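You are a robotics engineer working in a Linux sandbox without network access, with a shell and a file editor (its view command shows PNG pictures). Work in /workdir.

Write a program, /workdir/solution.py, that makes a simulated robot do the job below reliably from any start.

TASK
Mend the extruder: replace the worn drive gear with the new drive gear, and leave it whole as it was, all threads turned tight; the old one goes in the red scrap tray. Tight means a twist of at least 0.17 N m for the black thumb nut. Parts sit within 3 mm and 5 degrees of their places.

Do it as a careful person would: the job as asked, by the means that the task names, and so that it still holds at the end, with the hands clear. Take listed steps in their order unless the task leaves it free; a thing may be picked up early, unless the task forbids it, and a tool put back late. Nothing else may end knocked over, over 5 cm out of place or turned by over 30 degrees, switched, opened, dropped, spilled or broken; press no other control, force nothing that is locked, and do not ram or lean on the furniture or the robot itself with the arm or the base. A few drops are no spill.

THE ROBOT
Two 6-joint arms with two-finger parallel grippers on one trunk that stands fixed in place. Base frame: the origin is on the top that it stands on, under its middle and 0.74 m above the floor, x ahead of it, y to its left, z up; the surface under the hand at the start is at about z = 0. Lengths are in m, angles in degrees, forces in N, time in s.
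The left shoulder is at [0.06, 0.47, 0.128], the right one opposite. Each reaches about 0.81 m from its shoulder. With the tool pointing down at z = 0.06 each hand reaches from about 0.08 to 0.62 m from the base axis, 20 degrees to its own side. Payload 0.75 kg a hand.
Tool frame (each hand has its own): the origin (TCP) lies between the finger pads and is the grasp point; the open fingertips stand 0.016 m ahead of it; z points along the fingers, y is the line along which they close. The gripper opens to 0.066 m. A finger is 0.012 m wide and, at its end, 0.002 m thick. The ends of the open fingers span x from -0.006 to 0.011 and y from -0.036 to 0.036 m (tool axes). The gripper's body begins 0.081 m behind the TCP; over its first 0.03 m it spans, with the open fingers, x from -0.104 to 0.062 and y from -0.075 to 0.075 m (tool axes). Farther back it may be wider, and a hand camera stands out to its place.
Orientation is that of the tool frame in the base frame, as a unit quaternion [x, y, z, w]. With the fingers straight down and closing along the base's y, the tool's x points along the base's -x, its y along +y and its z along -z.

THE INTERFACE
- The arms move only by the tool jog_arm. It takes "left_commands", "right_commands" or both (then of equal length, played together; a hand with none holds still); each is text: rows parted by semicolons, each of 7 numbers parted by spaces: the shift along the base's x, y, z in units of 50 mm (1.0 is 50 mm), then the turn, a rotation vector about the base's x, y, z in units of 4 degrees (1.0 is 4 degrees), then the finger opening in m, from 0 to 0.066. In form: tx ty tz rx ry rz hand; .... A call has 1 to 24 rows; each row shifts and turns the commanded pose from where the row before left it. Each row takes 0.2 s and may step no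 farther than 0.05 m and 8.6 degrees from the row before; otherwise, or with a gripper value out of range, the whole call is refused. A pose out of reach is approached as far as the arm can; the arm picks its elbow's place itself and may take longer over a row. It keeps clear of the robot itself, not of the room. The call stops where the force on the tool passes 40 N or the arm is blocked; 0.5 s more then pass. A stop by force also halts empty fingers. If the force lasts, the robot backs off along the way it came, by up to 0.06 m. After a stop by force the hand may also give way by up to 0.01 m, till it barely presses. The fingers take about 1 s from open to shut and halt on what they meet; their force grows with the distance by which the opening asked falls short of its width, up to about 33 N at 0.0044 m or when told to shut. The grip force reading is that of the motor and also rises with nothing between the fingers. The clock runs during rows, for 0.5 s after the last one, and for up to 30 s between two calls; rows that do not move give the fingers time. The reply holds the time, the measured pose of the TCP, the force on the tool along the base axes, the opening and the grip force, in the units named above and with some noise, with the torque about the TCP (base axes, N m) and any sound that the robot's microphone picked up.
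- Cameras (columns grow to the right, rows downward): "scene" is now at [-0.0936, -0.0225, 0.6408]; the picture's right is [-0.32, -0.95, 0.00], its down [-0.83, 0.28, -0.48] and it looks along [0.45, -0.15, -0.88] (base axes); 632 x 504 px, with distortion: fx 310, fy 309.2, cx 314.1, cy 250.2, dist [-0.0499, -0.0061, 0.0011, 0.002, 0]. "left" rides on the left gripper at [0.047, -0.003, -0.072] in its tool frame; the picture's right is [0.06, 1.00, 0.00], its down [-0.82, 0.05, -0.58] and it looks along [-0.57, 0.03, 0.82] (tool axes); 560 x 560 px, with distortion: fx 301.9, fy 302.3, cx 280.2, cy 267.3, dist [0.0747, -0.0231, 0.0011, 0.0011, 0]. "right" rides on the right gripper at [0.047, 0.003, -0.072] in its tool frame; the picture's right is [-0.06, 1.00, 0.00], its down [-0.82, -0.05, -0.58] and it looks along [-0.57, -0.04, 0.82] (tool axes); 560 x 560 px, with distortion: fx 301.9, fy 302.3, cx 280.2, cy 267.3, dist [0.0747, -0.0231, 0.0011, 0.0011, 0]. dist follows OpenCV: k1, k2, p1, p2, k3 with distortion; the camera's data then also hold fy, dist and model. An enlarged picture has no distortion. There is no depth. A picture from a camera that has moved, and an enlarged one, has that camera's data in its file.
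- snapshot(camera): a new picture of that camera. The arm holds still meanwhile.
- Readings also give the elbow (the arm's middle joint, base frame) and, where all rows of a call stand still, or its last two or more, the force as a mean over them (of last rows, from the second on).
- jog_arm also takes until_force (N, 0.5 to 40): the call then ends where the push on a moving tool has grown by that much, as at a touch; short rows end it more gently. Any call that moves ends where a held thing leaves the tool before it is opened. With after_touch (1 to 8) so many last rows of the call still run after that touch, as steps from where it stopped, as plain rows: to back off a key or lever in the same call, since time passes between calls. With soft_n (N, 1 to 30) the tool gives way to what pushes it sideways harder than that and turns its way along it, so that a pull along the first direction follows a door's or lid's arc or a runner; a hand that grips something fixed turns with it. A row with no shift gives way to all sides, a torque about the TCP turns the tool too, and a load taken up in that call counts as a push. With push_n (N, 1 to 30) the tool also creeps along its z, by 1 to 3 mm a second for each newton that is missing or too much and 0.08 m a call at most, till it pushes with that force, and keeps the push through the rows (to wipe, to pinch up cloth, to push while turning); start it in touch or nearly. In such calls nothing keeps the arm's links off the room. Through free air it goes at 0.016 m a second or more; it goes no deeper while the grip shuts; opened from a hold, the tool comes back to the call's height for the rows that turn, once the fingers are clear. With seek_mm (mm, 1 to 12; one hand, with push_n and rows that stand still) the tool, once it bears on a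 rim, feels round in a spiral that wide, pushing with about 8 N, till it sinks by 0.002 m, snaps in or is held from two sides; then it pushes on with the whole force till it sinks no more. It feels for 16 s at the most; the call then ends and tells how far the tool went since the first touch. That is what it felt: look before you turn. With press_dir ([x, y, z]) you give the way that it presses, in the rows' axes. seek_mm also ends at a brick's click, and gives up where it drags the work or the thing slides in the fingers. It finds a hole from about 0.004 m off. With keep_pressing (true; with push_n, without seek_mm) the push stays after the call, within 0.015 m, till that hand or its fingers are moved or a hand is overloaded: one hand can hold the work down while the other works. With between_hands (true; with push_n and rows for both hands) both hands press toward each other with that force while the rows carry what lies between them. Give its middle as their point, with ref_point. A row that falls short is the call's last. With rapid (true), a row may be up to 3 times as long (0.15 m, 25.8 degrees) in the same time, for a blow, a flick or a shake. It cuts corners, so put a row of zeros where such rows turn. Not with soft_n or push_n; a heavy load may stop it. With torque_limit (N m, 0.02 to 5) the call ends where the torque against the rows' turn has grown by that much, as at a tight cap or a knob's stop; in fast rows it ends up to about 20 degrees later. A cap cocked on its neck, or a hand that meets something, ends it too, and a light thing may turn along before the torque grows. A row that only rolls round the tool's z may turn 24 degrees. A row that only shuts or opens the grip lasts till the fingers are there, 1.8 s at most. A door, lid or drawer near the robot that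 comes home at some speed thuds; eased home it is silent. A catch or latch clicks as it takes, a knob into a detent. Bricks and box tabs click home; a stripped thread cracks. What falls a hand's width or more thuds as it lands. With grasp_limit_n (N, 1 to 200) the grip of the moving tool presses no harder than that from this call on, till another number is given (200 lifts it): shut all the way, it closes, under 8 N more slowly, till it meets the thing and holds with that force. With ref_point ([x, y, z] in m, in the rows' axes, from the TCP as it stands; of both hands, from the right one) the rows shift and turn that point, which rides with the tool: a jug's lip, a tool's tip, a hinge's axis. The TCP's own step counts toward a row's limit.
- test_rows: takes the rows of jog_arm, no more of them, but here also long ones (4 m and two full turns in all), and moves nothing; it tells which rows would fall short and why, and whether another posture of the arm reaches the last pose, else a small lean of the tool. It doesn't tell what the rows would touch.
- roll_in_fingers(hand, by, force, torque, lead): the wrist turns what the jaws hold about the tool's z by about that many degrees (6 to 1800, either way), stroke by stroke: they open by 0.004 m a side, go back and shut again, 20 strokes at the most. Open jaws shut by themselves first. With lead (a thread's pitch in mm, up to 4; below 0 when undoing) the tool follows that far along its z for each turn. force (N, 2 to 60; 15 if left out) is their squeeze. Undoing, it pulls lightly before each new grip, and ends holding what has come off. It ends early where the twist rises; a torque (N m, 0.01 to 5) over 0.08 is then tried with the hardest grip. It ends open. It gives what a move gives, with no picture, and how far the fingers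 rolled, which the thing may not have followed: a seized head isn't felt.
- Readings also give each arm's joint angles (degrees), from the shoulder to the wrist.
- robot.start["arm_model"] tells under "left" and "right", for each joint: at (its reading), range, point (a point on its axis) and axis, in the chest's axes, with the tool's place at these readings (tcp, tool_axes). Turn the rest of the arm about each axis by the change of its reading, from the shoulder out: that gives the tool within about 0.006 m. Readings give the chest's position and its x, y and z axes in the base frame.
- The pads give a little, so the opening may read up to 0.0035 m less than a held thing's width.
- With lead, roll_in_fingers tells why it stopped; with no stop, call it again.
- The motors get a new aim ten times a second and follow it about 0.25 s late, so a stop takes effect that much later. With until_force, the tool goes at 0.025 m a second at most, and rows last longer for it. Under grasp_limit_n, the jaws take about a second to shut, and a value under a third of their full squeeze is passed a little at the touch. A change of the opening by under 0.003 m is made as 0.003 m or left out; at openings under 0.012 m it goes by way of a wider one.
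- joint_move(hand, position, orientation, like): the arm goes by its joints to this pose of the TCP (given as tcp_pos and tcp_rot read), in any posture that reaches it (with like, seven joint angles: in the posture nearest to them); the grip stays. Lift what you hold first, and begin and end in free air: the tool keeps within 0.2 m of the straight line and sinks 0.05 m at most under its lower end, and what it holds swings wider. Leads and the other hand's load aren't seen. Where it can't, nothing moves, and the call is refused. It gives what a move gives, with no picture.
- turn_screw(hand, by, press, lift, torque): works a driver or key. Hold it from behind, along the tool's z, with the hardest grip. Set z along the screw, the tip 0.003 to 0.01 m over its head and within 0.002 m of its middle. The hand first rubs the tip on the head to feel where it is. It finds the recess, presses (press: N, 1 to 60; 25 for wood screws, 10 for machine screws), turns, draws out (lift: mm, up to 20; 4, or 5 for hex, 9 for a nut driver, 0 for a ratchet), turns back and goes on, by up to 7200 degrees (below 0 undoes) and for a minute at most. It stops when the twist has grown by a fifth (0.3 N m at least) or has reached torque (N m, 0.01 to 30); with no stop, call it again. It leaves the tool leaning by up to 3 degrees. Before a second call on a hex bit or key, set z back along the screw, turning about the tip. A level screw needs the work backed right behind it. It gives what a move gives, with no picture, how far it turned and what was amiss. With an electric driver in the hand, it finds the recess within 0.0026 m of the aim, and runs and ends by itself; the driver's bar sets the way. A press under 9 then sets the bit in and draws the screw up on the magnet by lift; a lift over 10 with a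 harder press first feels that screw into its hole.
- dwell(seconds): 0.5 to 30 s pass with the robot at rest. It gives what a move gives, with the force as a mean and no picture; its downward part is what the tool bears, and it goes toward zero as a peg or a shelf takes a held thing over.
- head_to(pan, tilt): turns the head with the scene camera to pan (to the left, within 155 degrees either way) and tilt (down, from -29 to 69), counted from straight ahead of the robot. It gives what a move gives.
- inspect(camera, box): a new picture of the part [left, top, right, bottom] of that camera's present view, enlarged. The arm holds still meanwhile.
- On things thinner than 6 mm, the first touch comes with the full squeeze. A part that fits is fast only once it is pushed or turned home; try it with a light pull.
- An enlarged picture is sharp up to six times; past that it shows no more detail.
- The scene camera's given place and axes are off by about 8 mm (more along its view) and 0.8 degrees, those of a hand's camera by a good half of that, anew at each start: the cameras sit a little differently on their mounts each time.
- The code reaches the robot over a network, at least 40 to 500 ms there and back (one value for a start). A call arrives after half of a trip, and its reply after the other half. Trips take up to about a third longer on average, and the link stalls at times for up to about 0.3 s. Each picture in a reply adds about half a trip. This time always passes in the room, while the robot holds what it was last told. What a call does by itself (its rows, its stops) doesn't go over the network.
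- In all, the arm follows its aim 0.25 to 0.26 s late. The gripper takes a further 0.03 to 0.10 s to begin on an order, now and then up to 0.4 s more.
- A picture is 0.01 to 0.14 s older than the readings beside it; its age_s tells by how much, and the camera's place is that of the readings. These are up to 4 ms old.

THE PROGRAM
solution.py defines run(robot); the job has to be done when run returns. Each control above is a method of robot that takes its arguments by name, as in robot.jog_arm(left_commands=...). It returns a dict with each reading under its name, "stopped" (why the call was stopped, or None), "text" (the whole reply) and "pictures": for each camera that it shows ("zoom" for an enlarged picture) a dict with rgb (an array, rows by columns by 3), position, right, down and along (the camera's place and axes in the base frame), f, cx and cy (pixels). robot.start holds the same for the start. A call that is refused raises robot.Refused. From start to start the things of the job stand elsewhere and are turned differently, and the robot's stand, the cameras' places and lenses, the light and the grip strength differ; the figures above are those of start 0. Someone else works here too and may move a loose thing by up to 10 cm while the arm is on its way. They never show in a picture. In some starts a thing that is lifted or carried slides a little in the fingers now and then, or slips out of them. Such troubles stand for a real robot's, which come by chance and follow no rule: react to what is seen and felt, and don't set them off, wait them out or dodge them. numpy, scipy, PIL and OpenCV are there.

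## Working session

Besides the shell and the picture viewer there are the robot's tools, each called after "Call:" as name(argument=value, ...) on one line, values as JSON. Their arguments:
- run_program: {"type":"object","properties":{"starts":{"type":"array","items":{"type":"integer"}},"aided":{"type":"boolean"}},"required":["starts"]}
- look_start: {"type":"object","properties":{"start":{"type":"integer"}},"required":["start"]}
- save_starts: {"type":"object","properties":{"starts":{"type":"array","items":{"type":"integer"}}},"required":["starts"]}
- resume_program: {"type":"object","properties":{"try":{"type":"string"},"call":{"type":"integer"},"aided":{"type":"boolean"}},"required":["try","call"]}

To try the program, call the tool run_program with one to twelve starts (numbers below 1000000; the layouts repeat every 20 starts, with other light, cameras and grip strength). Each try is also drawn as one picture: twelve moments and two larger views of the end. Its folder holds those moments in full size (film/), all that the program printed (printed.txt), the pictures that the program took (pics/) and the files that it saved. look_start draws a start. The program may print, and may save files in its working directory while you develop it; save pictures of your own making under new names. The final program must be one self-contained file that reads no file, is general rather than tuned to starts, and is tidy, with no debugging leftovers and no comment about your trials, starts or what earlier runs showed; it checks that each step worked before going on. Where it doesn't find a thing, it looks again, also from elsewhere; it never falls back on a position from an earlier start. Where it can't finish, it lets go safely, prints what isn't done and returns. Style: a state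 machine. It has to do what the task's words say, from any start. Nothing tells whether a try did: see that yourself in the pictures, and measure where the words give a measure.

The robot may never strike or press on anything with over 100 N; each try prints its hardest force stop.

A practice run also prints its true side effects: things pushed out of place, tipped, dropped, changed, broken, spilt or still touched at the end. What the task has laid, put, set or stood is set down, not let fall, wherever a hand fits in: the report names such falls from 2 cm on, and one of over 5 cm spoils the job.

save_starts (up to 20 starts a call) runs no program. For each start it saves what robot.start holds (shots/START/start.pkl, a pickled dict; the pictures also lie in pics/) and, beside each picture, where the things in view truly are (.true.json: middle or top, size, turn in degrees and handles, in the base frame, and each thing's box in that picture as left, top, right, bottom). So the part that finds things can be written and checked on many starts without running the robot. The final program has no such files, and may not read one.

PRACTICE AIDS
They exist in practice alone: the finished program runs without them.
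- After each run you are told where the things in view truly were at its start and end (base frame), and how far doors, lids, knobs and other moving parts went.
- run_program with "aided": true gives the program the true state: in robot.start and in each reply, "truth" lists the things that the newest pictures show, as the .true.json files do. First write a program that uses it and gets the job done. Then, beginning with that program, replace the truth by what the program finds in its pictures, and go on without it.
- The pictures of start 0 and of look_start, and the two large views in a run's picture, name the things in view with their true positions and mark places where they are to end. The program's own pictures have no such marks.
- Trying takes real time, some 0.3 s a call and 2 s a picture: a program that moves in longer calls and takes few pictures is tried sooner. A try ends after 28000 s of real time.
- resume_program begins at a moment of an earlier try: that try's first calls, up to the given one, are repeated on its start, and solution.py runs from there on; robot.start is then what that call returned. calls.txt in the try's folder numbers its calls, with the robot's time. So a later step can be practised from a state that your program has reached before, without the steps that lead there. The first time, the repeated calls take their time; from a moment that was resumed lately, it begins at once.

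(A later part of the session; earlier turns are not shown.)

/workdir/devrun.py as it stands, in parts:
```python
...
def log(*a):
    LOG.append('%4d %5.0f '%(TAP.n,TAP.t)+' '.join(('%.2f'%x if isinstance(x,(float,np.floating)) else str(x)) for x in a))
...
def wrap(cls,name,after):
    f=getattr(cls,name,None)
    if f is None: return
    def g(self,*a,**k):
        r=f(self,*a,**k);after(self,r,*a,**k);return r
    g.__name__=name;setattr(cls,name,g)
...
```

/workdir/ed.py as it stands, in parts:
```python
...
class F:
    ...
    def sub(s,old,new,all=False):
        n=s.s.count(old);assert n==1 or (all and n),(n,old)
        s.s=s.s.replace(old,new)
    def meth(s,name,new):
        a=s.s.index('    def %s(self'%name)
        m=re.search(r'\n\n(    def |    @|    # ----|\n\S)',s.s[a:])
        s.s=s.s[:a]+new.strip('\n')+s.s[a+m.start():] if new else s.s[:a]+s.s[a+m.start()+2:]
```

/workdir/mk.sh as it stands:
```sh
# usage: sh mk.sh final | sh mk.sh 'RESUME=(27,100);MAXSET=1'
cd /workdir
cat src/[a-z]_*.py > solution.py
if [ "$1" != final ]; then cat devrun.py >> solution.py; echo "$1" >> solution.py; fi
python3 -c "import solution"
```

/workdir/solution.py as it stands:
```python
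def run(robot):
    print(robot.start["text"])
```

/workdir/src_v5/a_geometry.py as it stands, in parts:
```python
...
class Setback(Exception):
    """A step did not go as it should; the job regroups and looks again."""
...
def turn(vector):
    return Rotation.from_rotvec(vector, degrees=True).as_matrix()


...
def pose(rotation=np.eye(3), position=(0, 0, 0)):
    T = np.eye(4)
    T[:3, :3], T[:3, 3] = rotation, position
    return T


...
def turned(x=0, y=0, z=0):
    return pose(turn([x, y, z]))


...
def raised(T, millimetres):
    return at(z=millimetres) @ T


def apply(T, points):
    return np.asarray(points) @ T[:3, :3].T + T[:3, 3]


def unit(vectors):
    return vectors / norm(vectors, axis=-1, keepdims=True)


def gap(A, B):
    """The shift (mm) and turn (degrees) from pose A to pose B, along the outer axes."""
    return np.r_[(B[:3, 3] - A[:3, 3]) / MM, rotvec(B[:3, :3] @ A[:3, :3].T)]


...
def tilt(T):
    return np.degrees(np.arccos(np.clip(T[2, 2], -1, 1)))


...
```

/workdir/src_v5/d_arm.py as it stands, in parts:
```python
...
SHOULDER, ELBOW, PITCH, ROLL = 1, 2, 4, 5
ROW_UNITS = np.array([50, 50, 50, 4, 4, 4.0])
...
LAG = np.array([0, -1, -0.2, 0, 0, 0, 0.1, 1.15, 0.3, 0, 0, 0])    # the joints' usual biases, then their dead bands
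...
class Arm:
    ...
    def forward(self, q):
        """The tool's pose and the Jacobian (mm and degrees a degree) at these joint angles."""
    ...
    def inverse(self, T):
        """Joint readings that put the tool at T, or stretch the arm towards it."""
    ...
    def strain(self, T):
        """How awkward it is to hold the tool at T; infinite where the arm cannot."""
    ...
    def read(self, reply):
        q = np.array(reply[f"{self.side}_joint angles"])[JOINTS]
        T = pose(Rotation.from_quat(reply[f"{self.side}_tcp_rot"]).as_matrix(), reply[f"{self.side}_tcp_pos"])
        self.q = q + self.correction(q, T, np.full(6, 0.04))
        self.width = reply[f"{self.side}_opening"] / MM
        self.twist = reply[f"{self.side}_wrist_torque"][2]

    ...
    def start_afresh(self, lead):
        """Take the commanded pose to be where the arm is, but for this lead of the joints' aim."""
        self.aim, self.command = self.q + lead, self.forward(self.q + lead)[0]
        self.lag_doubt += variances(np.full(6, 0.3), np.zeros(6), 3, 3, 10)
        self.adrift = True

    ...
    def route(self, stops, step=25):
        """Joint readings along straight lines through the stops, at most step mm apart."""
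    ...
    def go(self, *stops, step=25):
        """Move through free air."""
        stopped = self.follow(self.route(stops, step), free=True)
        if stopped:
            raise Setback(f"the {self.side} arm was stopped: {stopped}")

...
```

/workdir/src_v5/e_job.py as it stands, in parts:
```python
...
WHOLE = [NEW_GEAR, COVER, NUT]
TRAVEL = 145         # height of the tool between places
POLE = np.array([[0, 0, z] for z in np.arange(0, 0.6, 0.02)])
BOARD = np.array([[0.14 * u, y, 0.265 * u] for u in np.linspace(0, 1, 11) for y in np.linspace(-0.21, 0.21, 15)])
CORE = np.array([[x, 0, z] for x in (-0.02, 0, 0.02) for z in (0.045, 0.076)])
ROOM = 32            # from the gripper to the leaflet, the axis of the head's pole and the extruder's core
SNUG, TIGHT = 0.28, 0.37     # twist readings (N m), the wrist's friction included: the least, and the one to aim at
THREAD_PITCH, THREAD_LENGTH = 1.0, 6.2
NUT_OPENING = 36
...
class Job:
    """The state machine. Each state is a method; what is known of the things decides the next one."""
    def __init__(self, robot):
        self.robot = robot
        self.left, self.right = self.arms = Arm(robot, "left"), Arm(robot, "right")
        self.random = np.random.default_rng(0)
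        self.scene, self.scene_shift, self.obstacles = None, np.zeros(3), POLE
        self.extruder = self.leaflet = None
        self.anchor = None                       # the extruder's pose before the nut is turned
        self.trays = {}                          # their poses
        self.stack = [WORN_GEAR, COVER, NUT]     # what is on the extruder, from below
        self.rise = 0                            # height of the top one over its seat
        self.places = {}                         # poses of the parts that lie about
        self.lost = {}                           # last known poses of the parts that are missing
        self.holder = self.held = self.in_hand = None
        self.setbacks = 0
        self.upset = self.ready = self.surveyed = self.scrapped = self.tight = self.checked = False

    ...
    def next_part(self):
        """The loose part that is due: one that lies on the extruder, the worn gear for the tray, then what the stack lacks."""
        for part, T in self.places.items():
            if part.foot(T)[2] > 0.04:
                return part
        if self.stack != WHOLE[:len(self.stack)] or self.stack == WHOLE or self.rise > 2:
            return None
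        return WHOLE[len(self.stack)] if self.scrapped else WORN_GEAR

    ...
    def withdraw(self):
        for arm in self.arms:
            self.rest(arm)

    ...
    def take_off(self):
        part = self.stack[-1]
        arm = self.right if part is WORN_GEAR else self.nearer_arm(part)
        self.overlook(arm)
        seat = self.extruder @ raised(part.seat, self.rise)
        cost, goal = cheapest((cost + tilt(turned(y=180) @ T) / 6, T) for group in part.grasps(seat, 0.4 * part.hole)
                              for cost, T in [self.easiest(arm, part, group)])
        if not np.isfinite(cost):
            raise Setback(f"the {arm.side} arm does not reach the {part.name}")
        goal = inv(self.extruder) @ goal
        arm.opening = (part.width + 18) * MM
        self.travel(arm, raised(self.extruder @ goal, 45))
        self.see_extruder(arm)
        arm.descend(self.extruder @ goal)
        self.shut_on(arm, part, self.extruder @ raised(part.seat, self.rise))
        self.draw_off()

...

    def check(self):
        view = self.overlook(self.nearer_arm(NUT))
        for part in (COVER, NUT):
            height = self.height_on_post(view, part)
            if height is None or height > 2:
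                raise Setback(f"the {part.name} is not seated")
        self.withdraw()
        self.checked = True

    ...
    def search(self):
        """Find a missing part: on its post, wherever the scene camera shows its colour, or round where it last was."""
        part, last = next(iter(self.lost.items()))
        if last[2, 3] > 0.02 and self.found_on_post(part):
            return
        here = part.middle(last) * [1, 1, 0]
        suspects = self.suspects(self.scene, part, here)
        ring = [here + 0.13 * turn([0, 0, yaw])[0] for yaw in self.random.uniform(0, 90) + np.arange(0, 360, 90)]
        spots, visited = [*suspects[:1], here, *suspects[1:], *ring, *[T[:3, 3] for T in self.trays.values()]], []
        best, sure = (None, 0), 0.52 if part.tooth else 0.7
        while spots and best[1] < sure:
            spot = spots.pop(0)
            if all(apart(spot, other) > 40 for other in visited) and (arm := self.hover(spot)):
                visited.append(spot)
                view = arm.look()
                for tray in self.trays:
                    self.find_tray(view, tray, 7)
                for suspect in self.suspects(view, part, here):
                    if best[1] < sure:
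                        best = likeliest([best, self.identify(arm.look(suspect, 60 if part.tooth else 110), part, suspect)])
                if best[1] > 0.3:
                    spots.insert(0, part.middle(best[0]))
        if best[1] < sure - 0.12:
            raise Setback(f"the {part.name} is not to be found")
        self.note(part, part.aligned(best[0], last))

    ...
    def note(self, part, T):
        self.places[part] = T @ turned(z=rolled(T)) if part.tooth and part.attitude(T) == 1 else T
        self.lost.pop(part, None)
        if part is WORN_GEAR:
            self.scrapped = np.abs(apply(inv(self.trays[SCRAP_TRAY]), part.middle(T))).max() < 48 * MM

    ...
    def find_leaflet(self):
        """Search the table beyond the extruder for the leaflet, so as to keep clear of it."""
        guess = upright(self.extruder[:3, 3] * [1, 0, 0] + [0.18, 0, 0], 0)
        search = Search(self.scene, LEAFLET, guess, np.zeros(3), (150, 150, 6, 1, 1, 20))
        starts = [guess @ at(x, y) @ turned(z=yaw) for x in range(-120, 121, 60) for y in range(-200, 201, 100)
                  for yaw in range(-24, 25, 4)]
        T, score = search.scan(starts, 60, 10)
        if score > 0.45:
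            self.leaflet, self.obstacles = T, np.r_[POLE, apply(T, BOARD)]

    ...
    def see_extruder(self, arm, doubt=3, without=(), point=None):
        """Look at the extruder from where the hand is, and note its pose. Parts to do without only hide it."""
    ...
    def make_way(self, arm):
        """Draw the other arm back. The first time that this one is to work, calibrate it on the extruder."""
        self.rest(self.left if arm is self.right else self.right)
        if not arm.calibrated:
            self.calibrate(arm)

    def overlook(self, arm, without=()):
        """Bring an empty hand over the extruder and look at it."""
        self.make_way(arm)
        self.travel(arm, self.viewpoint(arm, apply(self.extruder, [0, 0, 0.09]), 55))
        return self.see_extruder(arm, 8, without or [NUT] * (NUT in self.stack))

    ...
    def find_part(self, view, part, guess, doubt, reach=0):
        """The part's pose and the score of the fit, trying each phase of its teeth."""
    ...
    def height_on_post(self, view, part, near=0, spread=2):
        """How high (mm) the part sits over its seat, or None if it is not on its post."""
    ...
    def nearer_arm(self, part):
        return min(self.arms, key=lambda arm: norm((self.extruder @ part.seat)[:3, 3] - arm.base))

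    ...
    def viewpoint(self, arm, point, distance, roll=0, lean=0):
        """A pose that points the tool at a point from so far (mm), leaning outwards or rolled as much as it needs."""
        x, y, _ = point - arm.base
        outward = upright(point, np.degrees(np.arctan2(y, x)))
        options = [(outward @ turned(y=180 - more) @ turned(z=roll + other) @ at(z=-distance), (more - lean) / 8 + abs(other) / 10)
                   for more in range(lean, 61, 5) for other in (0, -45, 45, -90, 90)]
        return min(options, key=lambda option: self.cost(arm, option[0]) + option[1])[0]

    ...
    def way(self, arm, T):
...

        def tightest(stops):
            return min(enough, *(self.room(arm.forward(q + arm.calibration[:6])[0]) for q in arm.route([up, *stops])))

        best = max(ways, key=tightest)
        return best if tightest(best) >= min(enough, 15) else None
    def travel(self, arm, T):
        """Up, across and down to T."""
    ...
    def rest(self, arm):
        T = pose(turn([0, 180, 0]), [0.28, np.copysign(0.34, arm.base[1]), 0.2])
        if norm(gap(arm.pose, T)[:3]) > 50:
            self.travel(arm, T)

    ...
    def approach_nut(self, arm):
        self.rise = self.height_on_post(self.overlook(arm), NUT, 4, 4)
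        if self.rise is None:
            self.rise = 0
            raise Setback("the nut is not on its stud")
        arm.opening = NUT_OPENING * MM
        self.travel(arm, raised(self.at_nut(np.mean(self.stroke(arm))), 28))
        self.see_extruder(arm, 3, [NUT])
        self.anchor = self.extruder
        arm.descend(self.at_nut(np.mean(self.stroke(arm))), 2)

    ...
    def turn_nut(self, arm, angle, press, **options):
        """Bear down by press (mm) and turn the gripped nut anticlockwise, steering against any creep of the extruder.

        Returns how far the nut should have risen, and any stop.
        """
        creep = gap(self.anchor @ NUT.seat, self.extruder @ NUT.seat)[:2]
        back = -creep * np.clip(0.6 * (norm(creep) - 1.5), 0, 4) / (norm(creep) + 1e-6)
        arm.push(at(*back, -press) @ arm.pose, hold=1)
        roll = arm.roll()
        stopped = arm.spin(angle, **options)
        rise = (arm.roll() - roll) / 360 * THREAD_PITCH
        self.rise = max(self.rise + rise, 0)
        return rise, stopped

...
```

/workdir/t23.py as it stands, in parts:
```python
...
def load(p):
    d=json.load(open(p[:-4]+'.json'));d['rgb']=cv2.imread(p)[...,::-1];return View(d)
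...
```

```bash
cd /workdir && grep -l test_rows *.py runs/*/solution.py | head; cat src/a_geometry.py src/b_vision.py src/c_things.py src/d_arm.py src/e_job.py > solution.py; cat >> solution.py <<'EOF'

def run(robot):
    import pickle
    j=Job(robot);rng=np.random.default_rng(1);out=[]
    for arm in j.arms:
        arm.go(pose(turn([0,180,0]),[0.2,np.copysign(0.22,arm.base[1]),0.16]))
        n=0
        while n<300:
            r=rng.uniform(.06,.2);a=np.radians(rng.uniform(0,110))*np.sign(arm.base[1])
            p=[r*np.cos(a),r*np.sin(a),rng.choice([.02,.02,.1,.145])]
            T=pose(position=p)@turned(z=rng.uniform(0,360))@turned(y=180-rng.choice([0,-28,-28,rng.uniform(-35,45)]))
            if not np.isfinite(arm.strain(T)): continue
            room=j.room(T)
            if not 12<room<62 or j.room(raised(T,50))>62: continue
            # come in radially from far out, turned already
            out_=np.r_[unit((T[:3,3]-.1*T[:3,2])[:2]),0]
            stops=[pose(T[:3,:3],[0.2,np.copysign(0.22,arm.base[1]),0.16]),pose(position=out_*.05)@T,T]
            if not all(np.isfinite(arm.strain(S)) for S in stops): continue
            C=arm.command;rows=[]
            qs=arm.route(stops,step=60)
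            qs=qs[len(qs)%1::max(1,len(qs)//10)]+[arm.inverse(T)]
            for q in qs:
                N=arm.forward(q)[0];rows.append(gap(C,N));C=N
            text=";".join(" ".join(f"{v:.4f}" for v in (*row/ROW_UNITS,0.04)) for row in rows)
            try: t=robot.test_rows(**{f"{arm.side}_commands":text})['text']
            except robot.Refused as e: t='REFUSED '+str(e)
            out.append((arm.side,T,room,len(rows),t));n+=1
        j.rest(arm)
    pickle.dump(out,open('probe.pkl','wb'))
    for o in out[:8]: print(o[2:],'\n')
EOF
```

```text
exp.py
exp1.py
runs/026_start9/solution.py
```

Call:
run_program(starts=[4], aided=true)

```text
start 4: the program ran to its end; ended at 176 s after 604 calls; force stops 0; side effects: none; picture: runs/056_start4/film.png
truly, at the start (base frame, m): extruder middle [0.289, 0.04, 0.051], turned -96.0 degrees; new drive gear middle [0.231, 0.191, 0.016], turned -104.0 degrees; extruder cover middle [0.289, 0.04, 0.084], turned -96.0 degrees; black thumb nut middle [0.287, 0.016, 0.096], turned -96.0 degrees; scrap top [0.221, -0.168, 0.004], turned -84.0 degrees; extruder leaflet middle [0.483, -0.015, 0.133], turned -83.0 degrees; blue parts tray middle [0.231, 0.191, 0.006], turned -104.0 degrees; red scrap tray middle [0.221, -0.168, 0.013], turned -84.0 degrees; teal refill coil middle [0.45, 0.42, 0.018], turned -172.0 degrees
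truly, at the end (base frame, m): extruder middle [0.289, 0.04, 0.051], turned -96.0 degrees; new drive gear middle [0.231, 0.191, 0.016], turned -104.0 degrees; extruder cover middle [0.289, 0.04, 0.084], turned -96.0 degrees; black thumb nut middle [0.287, 0.016, 0.096], turned -96.0 degrees; scrap top [0.221, -0.168, 0.004], turned -84.0 degrees; blue parts tray middle [0.231, 0.191, 0.006], turned -104.0 degrees; teal refill coil middle [0.45, 0.42, 0.018], turned -172.0 degrees; red scrap tray middle [0.221, -0.168, 0.013], turned -84.0 degrees; extruder leaflet middle [0.483, -0.015, 0.133], turned -83.0 degrees
(np.float64(35.368611313379745), 13, 'every row is in reach') 

(np.float64(39.171506082245116), 14, 'every row is in reach') 

(np.float64(41.27989155950465), 14, 'every row is in reach') 

(np.float64(50.69371249184044), 14, 'every row is in reach') 

(np.float64(50.69371249184044), 18, 'every row is in reach') 

(np.float64(21.258644347756707), 15, 'every row is in reach') 

(np.float64(40.048759084223946), 17, 'every row is in reach') 

(np.float64(24.237936646752814), 17, 'every row is in reach')
```

```bash
cd /workdir && sh mk.sh final && cat > t25.py <<'EOF'
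import pickle,re,numpy as np
from solution import *
np.set_printoptions(precision=1,suppress=True,linewidth=170)
out=pickle.load(open('runs/056_start4/probe.pkl','rb'))
from collections import Counter
print(Counter(re.sub(r'[\d.]+','N',o[4])[:110] for o in out).most_common(12))
rows=[]
for side,T,room,n,t in out:
    bad='body' in t and ('row %d:'%n in t or re.search(r'\b%d\b'%n,t.split('(')[0]) is not None)
    anybad='body' in t
    local=apply(inv(T),POLE)/MM
    d=norm(np.maximum(np.maximum(GRIPPER_LOW-local,local-GRIPPER_HIGH),0),axis=1)
    rows.append((room,d.min(),anybad,bad,side,T[:3,3]*1e3,tilt(turned(y=180)@T),local[d.argmin()],t[:150]))
for lo in range(10,65,5):
    s=[r for r in rows if lo<=r[1]<lo+5];print(lo,len(s),sum(r[2] for r in s),sum(r[3] for r in s))
for r in sorted([r for r in rows if r[2]],key=lambda r:-r[1])[:30]: print(round(r[1]),r[3],r[4],r[5],round(r[6]),r[7],r[8][:100])
EOF
python3 t25.py
```

```text
[('every row is in reach', 538), ("left hand would fall short: row N, N (row N: the arm would meet the robot's body; short by N m and N degrees; ", 20), ("left hand would fall short: row N (row N: the arm would meet the robot's body; short by N m and N degrees; no ", 17), ("right hand would fall short: row N, N (row N: the arm would meet the robot's body; short by N m and N degrees;", 16), ("right hand would fall short: row N (row N: the arm would meet the robot's body; short by N m and N degrees; no", 9)]
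10 28 9 8
15 53 21 17
20 54 9 8
25 59 7 7
30 71 6 5
35 70 4 4
40 63 5 3
45 68 1 0
50 63 0 0
55 42 0 0
60 29 0 0
45 False left [ 9.5 69.8 20. ] 28 [101.7 -33.4 -59.2] left hand would fall short: row 12 (row 12: the arm would meet the robot's body; short by 0.003 m an
44 False left [64.7 15.2 20. ] 28 [100.7  26.6 -59.7] left hand would fall short: row 10 (row 10: the arm would meet the robot's body; short by 0.003 m an
44 True left [ 0.6 72.3 20. ] 28 [100.7 -39.1 -59.7] left hand would fall short: row 12, 13 (row 12: the arm would meet the robot's body; short by 0.005 
42 True left [72.2 11.  20. ] 28 [ 99.   43.2 -60.6] left hand would fall short: row 10, 11 (row 10: the arm would meet the robot's body; short by 0.006 
42 True left [57.8 26.4 20. ] 28 [ 98.6  24.8 -60.8] left hand would fall short: row 11, 12 (row 11: the arm would meet the robot's body; short by 0.005 
41 False left [66.4 53.6 20. ] 28 [ 97.8  62.9 -61.3] left hand would fall short: row 17 (row 17: the arm would meet the robot's body; short by 0.003 m an
40 True right [ 55.7 -26.4  20. ] 28 [ 96.8  24.9 -61.8] right hand would fall short: row 9, 10 (row 9: the arm would meet the robot's body; short by 0.008 m
38 True right [ 23.3 -61.8  20. ] 25 [ 96.2  28.6 -65.4] right hand would fall short: row 11, 12 (row 11: the arm would meet the robot's body; short by 0.005
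37 True left [38.3 66.8 20. ] 28 [ 94.7 -54.8 -62.9] left hand would fall short: row 9, 10 (row 9: the arm would meet the robot's body; short by 0.009 m 
37 True left [84.5 22.4 20. ] 28 [ 94.3  69.1 -63.1] left hand would fall short: row 12, 13 (row 12: the arm would meet the robot's body; short by 0.005 
35 True left [77.5 11.2 20. ] 28 [ 92.5  58.9 -64.1] left hand would fall short: row 11, 12 (row 11: the arm would meet the robot's body; short by 0.011 
35 False right [  54.  -101.6   20. ] 38 [-21.3 109.6 -84.7] right hand would fall short: row 14 (row 14: the arm would meet the robot's body; short by 0.003 m a
33 True left [89.7 74.3 20. ] 28 [ -0.1 108.4 -90.7] left hand would fall short: row 12 (row 12: the arm would meet the robot's body; short by 0.005 m an
32 True right [107.6 -19.9  20. ] 28 [ 17.3 107.  -81.4] right hand would fall short: row 11 (row 11: the arm would meet the robot's body; short by 0.003 m a
31 True left [84.7 65.3 20. ] 28 [ 36.1 106.2 -94.1] left hand would fall short: row 13 (row 13: the arm would meet the robot's body; short by 0.004 m an
30 True right [108.2 -39.1  20. ] 28 [  -3.3 -105.3  -92.4] right hand would fall short: row 12, 13 (row 12: the arm would meet the robot's body; short by 0.006
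28 True left [  1.5 119.2  20. ] 33 [ -17.7 -103.1  -82.9] left hand would fall short: row 12, 13 (row 12: the arm would meet the robot's body; short by 0.006 
27 True right [ 97.6 -52.   20. ] 28 [ -0.8 101.8 -91. ] right hand would fall short: row 16, 17 (row 16: the arm would meet the robot's body; short by 0.009
27 True right [ 41.  -93.1  20. ] 0 [   1.5  101.7 -100. ] right hand would fall short: row 9, 10 (row 9: the arm would meet the robot's body; short by 0.004 m
26 True right [ 24.7 -97.9  20. ] 34 [  56.  -101.   -82.8] right hand would fall short: row 15 (row 15: the arm would meet the robot's body; short by 0.005 m a
25 True left [74.1 76.6 20. ] 0 [ -36.1  100.3 -100. ] left hand would fall short: row 11, 12 (row 11: the arm would meet the robot's body; short by 0.004 
25 True left [18.8 98.7 20. ] 0 [  -8.3  100.1 -100. ] left hand would fall short: row 11, 12 (row 11: the arm would meet the robot's body; short by 0.009 
25 True left [59.3 51.4 20. ] 28 [ 83.8 -66.4 -68.7] left hand would fall short: row 9, 10 (row 9: the arm would meet the robot's body; short by 0.016 m 
23 False right [  18.6 -103.3   20. ] 3 [-32.5  98.2 -82. ] right hand would fall short: row 12 (row 12: the arm would meet the robot's body; short by 0.006 m a
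23 True right [ 53.1 -96.7  20. ] 28 [ -7.2 -98.  -94.4] right hand would fall short: row 14, 15 (row 14: the arm would meet the robot's body; short by 0.012
22 True right [  31.1 -109.6   20. ] 28 [-14.7  97.4 -98.4] right hand would fall short: row 13, 14 (row 13: the arm would meet the robot's body; short by 0.012
22 True left [116.5  24.   20. ] 28 [-32.5  97.1 -85.3] left hand would fall short: row 12 (row 12: the arm would meet the robot's body; short by 0.01 m and
22 True right [  25.2 -180.    20. ] 28 [-120.5  -31.6 -154.7] right hand would fall short: row 18, 19 (row 18: the arm would meet the robot's body; short by 0.006
22 True left [82.6 58.8 20. ] 3 [-26.1  96.6 -81.7] left hand would fall short: row 12 (row 12: the arm would meet the robot's body; short by 0.011 m an
21 True right [ 92.6 -37.8  20. ] 40 [-43.5  96.1 -94.3] right hand would fall short: row 19, 20 (row 19: the arm would meet the robot's body; short by 0.015
```

```bash
cd /workdir && cat >> t25.py <<'EOF'
print()
for z in (20,100,145):
    print('z',z,[(lo,len(s),sum(r[2] for r in s)) for lo in range(10,55,5) for s in [[r for r in rows if lo<=r[1]<lo+5 and abs(r[5][2]-z)<1]]])
for r in sorted([r for r in rows if r[2] and r[5][2]>50],key=lambda r:-r[1])[:30]: print(round(r[1]),r[3],r[4],r[5],round(r[6]),r[7],r[8][:100])
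print('ok though close, z=20')
for r in sorted([r for r in rows if not r[2] and r[5][2]<50],key=lambda r:r[1])[:25]: print(round(r[1]),r[3],r[4],r[5],round(r[6]),r[7])
EOF
python3 t25.py | sed -n '/^z 20/,$p'
```

```text
z 20 [(10, 15, 9), (15, 34, 18), (20, 26, 9), (25, 26, 7), (30, 39, 6), (35, 36, 4), (40, 31, 5), (45, 35, 1), (50, 36, 0)]
z 100 [(10, 8, 0), (15, 11, 2), (20, 19, 0), (25, 17, 0), (30, 17, 0), (35, 17, 0), (40, 13, 0), (45, 16, 0), (50, 17, 0)]
z 145 [(10, 5, 0), (15, 8, 1), (20, 9, 0), (25, 16, 0), (30, 15, 0), (35, 17, 0), (40, 19, 0), (45, 17, 0), (50, 10, 0)]
18 True left [ 28.6 110.2 100. ] 34 [-20.4  92.8 -86.8] left hand would fall short: row 12 (row 12: the arm would meet the robot's body; short by 0.004 m an
17 True left [-11.4  92.2 145. ] 28 [ 34.3  92.2 -89.3] left hand would fall short: row 13 (row 13: the arm would meet the robot's body; short by 0.018 m an
15 False right [ 46.6 -51.  100. ] 28 [ 75.1  61.3 -73.3] right hand would fall short: row 9 (row 9: the arm would meet the robot's body; short by 0.003 m and
ok though close, z=20
12 False right [ 68.8 -83.7  20. ] 0 [ -64.    87.4 -100. ]
12 False right [171.1 -19.9  20. ] 28 [-102.9   87.4 -122.6]
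13 False right [  32.5 -183.    20. ] 28 [-109.4  -82.6 -148.8]
13 False right [ 132.4 -131.7   20. ] 28 [-111.6  -79.6 -149.9]
14 False right [ -35.8 -105.2   20. ] 0 [  71.2  -85.3 -100. ]
14 False right [ 79.9 -41.1  20. ] 33 [-112.5   70.3  -69.8]
15 False right [ 95.  -36.7  20. ] 11 [-119.     4.5  -78.7]
15 False left [ -0.7 138.3  20. ] 0 [-104.9  -90.2 -100. ]
15 False left [  7.5 137.   20. ] 0 [-119.4  -67.5 -100. ]
16 False left [-38.2 143.8  20. ] 5 [-106.8   91.  -129.9]
17 False left [123.9  47.3  20. ] 0 [-120.8   54.8 -100. ]
17 False left [106.8  96.1  20. ] 28 [-78.7  91.9 -87.1]
17 False right [  18.3 -130.7   20. ] 0 [-120.9  -52.9 -100. ]
18 False right [122.8 -49.9  20. ] 5 [-121.6   -3.  -131.1]
18 False left [117.9  34.2  20. ] 0 [ -80.6  -92.6 -100. ]
18 False left [82.8  3.8 20. ] 0 [  79.9  -22.1 -100. ]
18 False left [88.5 50.2 20. ] 0 [  80.   -62.9 -100. ]
18 False left [95.5 63.3 20. ] 0 [  67.9  -92.2 -100. ]
18 False left [-31.6 135.5  20. ] 0 [-122.3  -66.5 -100. ]
19 False right [148.6 -46.9  20. ] 28 [-91.2 -93.6 -93.8]
19 False right [ 90.5 -88.4  20. ] 0 [-122.9   29.9 -100. ]
20 False left [ 65.6 148.7  20. ] 28 [-97.9 -94.6 -97.4]
20 False right [  26.2 -125.6   20. ] 29 [-45.6 -95.  -94.7]
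20 False left [-16.5 158.8  20. ] 28 [-94.5  95.  -95.5]
20 False left [-22.  102.8  20. ] 21 [-84.7 -95.1 -96. ]
```

```bash
cd /workdir && cat ed.py && cat > tmp/e1.py <<'EOF'
from ed import F
with F('src/d_arm.py') as f:
    f.meth('jog','''    def play(self, rows, **options):
        text = ";".join(" ".join(f"{v:.4f}" for v in (*row / ROW_UNITS, self.opening)) for row in rows)
        reply = self.robot.jog_arm(**{f"{self.side}_commands": text}, **options)
        self.read(reply)
        return reply

    def jog(self, rows, aim, hold=2, **options):
        """Play rows of shift (mm) and turn (degrees) that end at this joint aim. Returns their stop, if any."""
        rows, lead = [*rows, *[np.zeros(6)] * hold], np.r_[(self.aim - self.q)[:ROLL], 0]
        for k in range(0, len(rows), 24):
            reply = self.play(rows[k:k + 24], **options)
            if "robot's body" in reply["text"]:      # gain some room, or the way back is refused too
                self.play([np.r_[6 * unit(apply(self.pose, [0, 0, -0.09])[:2]), 0, 0, 0, 0]])
            if reply["stopped"] or "out of reach" in reply["text"]:
                self.start_afresh(LAG[:6] if "force" in (reply["stopped"] or "") else lead)
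                return reply["stopped"] or "the pose is out of reach"
        self.aim, self.command = aim, reduce(moved, rows, self.command)
        return None
''')
with F('src/e_job.py') as f:
    f.sub('''POLE = np.array([[0, 0, z] for z in np.arange(0, 0.6, 0.02)])
''','''TRUNK = np.array([[0, 0, z] for z in np.arange(0, 0.6, 0.02)]         # the head's pole, then its thicker foot
                 + [turn([0, 0, yaw]) @ [0.016, 0, z] for yaw in range(-120, 121, 30) for z in np.arange(0, 0.15, 0.02)])
''')
    f.sub("np.zeros(3), POLE","np.zeros(3), TRUNK")
    f.sub("np.r_[POLE, apply","np.r_[TRUNK, apply")
    f.sub("from the gripper to the leaflet, the axis of the head's pole and the extruder's core","from the gripper to the points of the trunk, the leaflet's board and the extruder's core")
    f.sub('''THREAD_PITCH, THREAD_LENGTH''','''SEATED = 2           # a part counts as seated up to this height over its seat
THREAD_PITCH, THREAD_LENGTH''')
    f.sub("self.stack == WHOLE or self.rise > 2:","self.stack == WHOLE or self.rise > SEATED:")
    f.meth('check','''    def check(self):
        for part in (COVER, NUT):
            if not self.is_seated(part):
                self.tight = False
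                raise Setback(f"the {part.name} is not seated")
        self.withdraw()
        self.checked = True
''')
    f.meth('overlook','''    def overlook(self, arm, without=(), roll=0, lean=0):
        """Bring an empty hand over the extruder and look at it."""
        self.make_way(arm)
        self.travel(arm, self.viewpoint(arm, apply(self.extruder, [0, 0, 0.09]), 55, roll, lean))
        return self.see_extruder(arm, 8, {*without, *[NUT] * (NUT in self.stack)})
''')
    f.meth('found_on_post','''    def is_seated(self, part):
        """Heights show badly from above, so look at the part at a slant; if it seems high, from other sides too."""
        views = (self.overlook(self.nearer_arm(part), [part], roll, 25) for roll in (0, 50, -50))
        heights = (self.height_on_post(view, part) for view in views)
        return any(height is not None and height < SEATED for height in heights)

    def found_on_post(self, part):
        """Look whether the part sits on its post. If so it joins the stack, unless it is upside down."""
        view = self.overlook(self.nearer_arm(part), [part])
        if part.tooth:
            inverted = self.extruder @ part.seat @ at(z=part.height) @ turned(y=180)
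            if self.find_part(view, part, inverted, (0.3, 0.3, 0.5, 0.5, 0.5, 8))[1] > 0.36:
                self.note(part, inverted)
                return True
        height = self.height_on_post(view, part, part.entry / 2, part.entry / 2)
        if height is None:
            return False
        self.stack.append(part)
        self.lost.pop(part)
        self.rise = height
        if part is not NUT and (height < SEATED or self.is_seated(part)):
            self.rise = 0
        return True
''')
EOF
PYTHONPATH=. python3 tmp/e1.py && diff -r src_v5 src | head -120; grep -n POLE src/* devrun.py
```

```text
import re
class F:
    def __init__(s,p): s.p='/workdir/'+p;s.s=open(s.p).read()
    def __enter__(s): return s
    def __exit__(s,t,*a):
        if t is None: open(s.p,'w').write(s.s)
    def sub(s,old,new,all=False):
        n=s.s.count(old);assert n==1 or (all and n),(n,old)
        s.s=s.s.replace(old,new)
    def meth(s,name,new):
        a=s.s.index('    def %s(self'%name)
        m=re.search(r'\n\n(    def |    @|    # ----|\n\S)',s.s[a:])
        s.s=s.s[:a]+new.strip('\n')+s.s[a+m.start():] if new else s.s[:a]+s.s[a+m.start()+2:]
diff -r src_v5/d_arm.py src/d_arm.py
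102a103,108
>     def play(self, rows, **options):
>         text = ";".join(" ".join(f"{v:.4f}" for v in (*row / ROW_UNITS, self.opening)) for row in rows)
>         reply = self.robot.jog_arm(**{f"{self.side}_commands": text}, **options)
>         self.read(reply)
>         return reply
> 
104c110
<         """Play rows of shift (mm) and turn (degrees) that end at this joint aim. Returns what stopped them, if anything."""
---
>         """Play rows of shift (mm) and turn (degrees) that end at this joint aim. Returns their stop, if any."""
107,109c113,115
<             text = ";".join(" ".join(f"{v:.4f}" for v in (*row / ROW_UNITS, self.opening)) for row in rows[k:k + 24])
<             reply = self.robot.jog_arm(**{f"{self.side}_commands": text}, **options)
<             self.read(reply)
---
>             reply = self.play(rows[k:k + 24], **options)
>             if "robot's body" in reply["text"]:      # gain some room, or the way back is refused too
>                 self.play([np.r_[6 * unit(apply(self.pose, [0, 0, -0.09])[:2]), 0, 0, 0, 0]])
diff -r src_v5/e_job.py src/e_job.py
5c5,6
< POLE = np.array([[0, 0, z] for z in np.arange(0, 0.6, 0.02)])
---
> TRUNK = np.array([[0, 0, z] for z in np.arange(0, 0.6, 0.02)]         # the head's pole, then its thicker foot
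>                  + [turn([0, 0, yaw]) @ [0.016, 0, z] for yaw in range(-120, 121, 30) for z in np.arange(0, 0.15, 0.02)])
8c9
< ROOM = 32            # from the gripper to the leaflet, the axis of the head's pole and the extruder's core
---
> ROOM = 32            # from the gripper to the points of the trunk, the leaflet's board and the extruder's core
9a11
> SEATED = 2           # a part counts as seated up to this height over its seat
28c30
<         self.scene, self.scene_shift, self.obstacles = None, np.zeros(3), POLE
---
>         self.scene, self.scene_shift, self.obstacles = None, np.zeros(3), TRUNK
47c49
<         if self.stack != WHOLE[:len(self.stack)] or self.stack == WHOLE or self.rise > 2:
---
>         if self.stack != WHOLE[:len(self.stack)] or self.stack == WHOLE or self.rise > SEATED:
216d217
<         view = self.overlook(self.nearer_arm(NUT))
218,219c219,220
<             height = self.height_on_post(view, part)
<             if height is None or height > 2:
---
>             if not self.is_seated(part):
>                 self.tight = False
326c327
<             self.leaflet, self.obstacles = T, np.r_[POLE, apply(T, BOARD)]
---
>             self.leaflet, self.obstacles = T, np.r_[TRUNK, apply(T, BOARD)]
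419c420
<     def overlook(self, arm, without=()):
---
>     def overlook(self, arm, without=(), roll=0, lean=0):
422,423c423,424
<         self.travel(arm, self.viewpoint(arm, apply(self.extruder, [0, 0, 0.09]), 55))
<         return self.see_extruder(arm, 8, without or [NUT] * (NUT in self.stack))
---
>         self.travel(arm, self.viewpoint(arm, apply(self.extruder, [0, 0, 0.09]), 55, roll, lean))
>         return self.see_extruder(arm, 8, {*without, *[NUT] * (NUT in self.stack)})
484a486,491
>     def is_seated(self, part):
>         """Heights show badly from above, so look at the part at a slant; if it seems high, from other sides too."""
>         views = (self.overlook(self.nearer_arm(part), [part], roll, 25) for roll in (0, 50, -50))
>         heights = (self.height_on_post(view, part) for view in views)
>         return any(height is not None and height < SEATED for height in heights)
> 
494,498c501,508
<         if height is not None:
<             self.stack.append(part)
<             self.rise = height
<             self.lost.pop(part)
<         return height is not None
---
>         if height is None:
>             return False
>         self.stack.append(part)
>         self.lost.pop(part)
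>         self.rise = height
>         if part is not NUT and (height < SEATED or self.is_seated(part)):
>             self.rise = 0
>         return True
```

```bash
cd /workdir && sed -i 's/self\.anchor = None       /self.unturned = None     /; s/self\.anchor = self\.extruder/self.unturned = self.extruder/; s/gap(self\.anchor @/gap(self.unturned @/' src/e_job.py && grep -n "anchor\|unturned" src/e_job.py && cat src/[a-z]_*.py > solution.py && cat >> solution.py <<'EOF'

def run(robot):
    import pickle
    np.set_printoptions(precision=1,suppress=True,linewidth=170)
    j=Job(robot)
    out=pickle.load(open('/workdir/runs/056_start4/probe.pkl','rb'))
    bad=[o for o in out if 'body' in o[4] and 'row %d:'%(o[3]-1) in o[4] and T_ok(o[1])]
    print('new model: room of refused poses',np.sort([j.room(o[1]) for o in out if 'body' in o[4]])[::-1][:20])
    for side,T,room,n,t in bad[:4]+bad[-4:]:
        arm=j.left if side=='left' else j.right
        j.rest(j.left if arm is j.right else j.right)
        T=raised(T,12);away=pose(position=np.r_[unit((T[:3,3]-.1*T[:3,2])[:2]),0]*.04)
        try:
            j.travel(arm,away@T);arm.go(T,step=6);print('no stop')
        except Setback as e: print('in:',e,arm.pose[:3,3]*1e3,j.room(arm.pose))
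        for k in range(4):
            try: j.rest(arm);print('  out at try',k);break
            except Setback as e: print('  out:',e)
def T_ok(T): return norm(T[:2,3])>.1 and T[0,3]<.12
EOF
```

```text
32:        self.unturned = None                     # the extruder's pose before the nut is turned
569:        arm.anchor()
824:        self.unturned = self.extruder
855:        creep = gap(self.unturned @ NUT.seat, self.extruder @ NUT.seat)[:2]
```

Call:
run_program(starts=[4], aided=true)

```text
start 4: the program crashed; ended at 39 s after 12 calls; force stops 0; side effects: none; picture: runs/057_start4/film.png
truly, at the start (base frame, m): extruder middle [0.289, 0.04, 0.051], turned -96.0 degrees; new drive gear middle [0.231, 0.191, 0.016], turned -104.0 degrees; extruder cover middle [0.289, 0.04, 0.084], turned -96.0 degrees; black thumb nut middle [0.287, 0.016, 0.096], turned -96.0 degrees; scrap top [0.221, -0.168, 0.004], turned -84.0 degrees; extruder leaflet middle [0.483, -0.015, 0.133], turned -83.0 degrees; blue parts tray middle [0.231, 0.191, 0.006], turned -104.0 degrees; red scrap tray middle [0.221, -0.168, 0.013], turned -84.0 degrees; teal refill coil middle [0.45, 0.42, 0.018], turned -172.0 degrees
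truly, at the end (base frame, m): extruder middle [0.289, 0.04, 0.051], turned -96.0 degrees; new drive gear middle [0.231, 0.191, 0.016], turned -104.0 degrees; extruder cover middle [0.289, 0.04, 0.084], turned -96.0 degrees; black thumb nut middle [0.287, 0.016, 0.096], turned -96.0 degrees; scrap top [0.221, -0.168, 0.004], turned -84.0 degrees; blue parts tray middle [0.231, 0.191, 0.006], turned -104.0 degrees; red scrap tray middle [0.221, -0.168, 0.013], turned -84.0 degrees; extruder leaflet middle [0.483, -0.015, 0.133], turned -83.0 degrees
new model: room of refused poses [29.3 28.3 28.2 26.8 26.1 24.9 23.7 22.  21.9 21.1 18.9 18.8 17.4 17.2 16.  15.7 15.2 14.8 12.1 10.8]
in: the left arm was stopped: the pose is out of reach [ 19.3 106.6  29.2] 15.29060963064731
  out at try 0
in: the left arm was stopped: the pose is out of reach [-25.4 189.2  29. ] 13.33756533493414
  out: the left arm has no clear way
  out: the left arm has no clear way
  out: the left arm has no clear way
  out: the left arm has no clear way
in: the left arm has no clear way [-25.4 189.2  29. ] 13.33756533493414
  out: the left arm has no clear way
  out: the left arm has no clear way
  out: the left arm has no clear way
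  out: the left arm has no clear way
in: the left arm has no clear way [-25.4 189.2  29. ] 13.33756533493414
  out: the left arm has no clear way
  out: the left arm has no clear way
  out: the left arm has no clear way
  out: the left arm has no clear way
Traceback (most recent call last):
  File "solution.py", line 1855, in run
    j.rest(j.left if arm is j.right else j.right)
    ~~~~~~^^^^^^^^^^^^^^^^^^^^^^^^^^^^^^^^^^^^^^^
  File "solution.py", line 1530, in rest
    self.travel(arm, T)
    ~~~~~~~~~~~^^^^^^^^
  File "solution.py", line 1521, in travel
    raise Setback(f"the {arm.side} arm has no clear way")
<run_path>.Setback: the left arm has no clear way
```

```bash
cd /workdir && tail -20 solution.py > tmp/tail.py && cat > tmp/e2.py <<'EOF'
from ed import F
with F('src/e_job.py') as f:
    f.sub('''        def tightest(stops):
            return min(enough, *(self.room(arm.forward(q + arm.calibration[:6])[0]) for q in arm.route([up, *stops])))
''','''        def tightest(stops):
            across = arm.route([up, *stops])[len(arm.route([up])):]
            return min(enough, *(self.room(arm.forward(q + arm.calibration[:6])[0]) for q in across))
''')
EOF
PYTHONPATH=. python3 tmp/e2.py; cat src/[a-z]_*.py tmp/tail.py > solution.py; tail -24 solution.py | head -8
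```

```text
def run(robot):
    Job(robot).run()
    Job(robot).run()

def run(robot):
    import pickle
```

Call:
run_program(starts=[4], aided=true)

```text
start 4: the program ran to its end; ended at 203 s after 60 calls; force stops 0; side effects: none; picture: runs/058_start4/film.png
truly, at the start (base frame, m): extruder middle [0.289, 0.04, 0.051], turned -96.0 degrees; new drive gear middle [0.231, 0.191, 0.016], turned -104.0 degrees; extruder cover middle [0.289, 0.04, 0.084], turned -96.0 degrees; black thumb nut middle [0.287, 0.016, 0.096], turned -96.0 degrees; scrap top [0.221, -0.168, 0.004], turned -84.0 degrees; extruder leaflet middle [0.483, -0.015, 0.133], turned -83.0 degrees; blue parts tray middle [0.231, 0.191, 0.006], turned -104.0 degrees; red scrap tray middle [0.221, -0.168, 0.013], turned -84.0 degrees; teal refill coil middle [0.45, 0.42, 0.018], turned -172.0 degrees
truly, at the end (base frame, m): extruder middle [0.289, 0.04, 0.051], turned -96.0 degrees; new drive gear middle [0.231, 0.191, 0.016], turned -104.0 degrees; extruder cover middle [0.289, 0.04, 0.084], turned -96.0 degrees; black thumb nut middle [0.287, 0.016, 0.096], turned -96.0 degrees; scrap top [0.221, -0.168, 0.004], turned -84.0 degrees; blue parts tray middle [0.231, 0.191, 0.006], turned -104.0 degrees; teal refill coil middle [0.45, 0.42, 0.018], turned -172.0 degrees; red scrap tray middle [0.221, -0.168, 0.013], turned -84.0 degrees; extruder leaflet middle [0.483, -0.015, 0.133], turned -83.0 degrees
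new model: room of refused poses [29.3 28.3 28.2 26.8 26.1 24.9 23.7 22.  21.9 21.1 18.9 18.8 17.4 17.2 16.  15.7 15.2 14.8 12.1 10.8]
in: the left arm was stopped: the pose is out of reach [ 19.6 106.5  29.5] 14.847556623795711
  out at try 0
in: the left arm was stopped: the pose is out of reach [-24.9 190.2  28.8] 13.839467003654194
  out at try 0
in: the left arm was stopped: the pose is out of reach [ -2.9 115.2  29.1] 21.34771174080808
  out at try 0
no stop
  out at try 0
no stop
  out at try 0
in: the right arm was stopped: the pose is out of reach [  26.4 -192.6   29.2] 18.901865888077705
  out at try 0
in: the right arm was stopped: the pose is out of reach [  32.7 -102.8   28.9] 6.196919606827279
  out at try 0
in: the right arm was stopped: the pose is out of reach [  46.6 -123.    30. ] 10.683466180673506
  out at try 0
```

```bash
cd /workdir && cat >> devrun.py <<'EOF'

OBLIQUE=0
def oblique(s,r,p):
    if OBLIQUE and r and p is not NUT and p in s.stack:
        for roll in (0,50,-50): log(' OBL',p.name,roll,s.height_on_post(s.overlook(s.nearer_arm(p),[p],roll,25),p))
wrap(Job,'found_on_post',oblique)
_check=Job.check
def check(s):
    if OBLIQUE:
        for roll in (0,50,-50): log(' OBL',NUT.name,roll,s.height_on_post(s.overlook(s.nearer_arm(NUT),[NUT],roll,25),NUT))
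    _check(s)
Job.check=check
EOF
sh mk.sh 'MAXSET=6;OBLIQUE=1'
```

```text
(no output)
```

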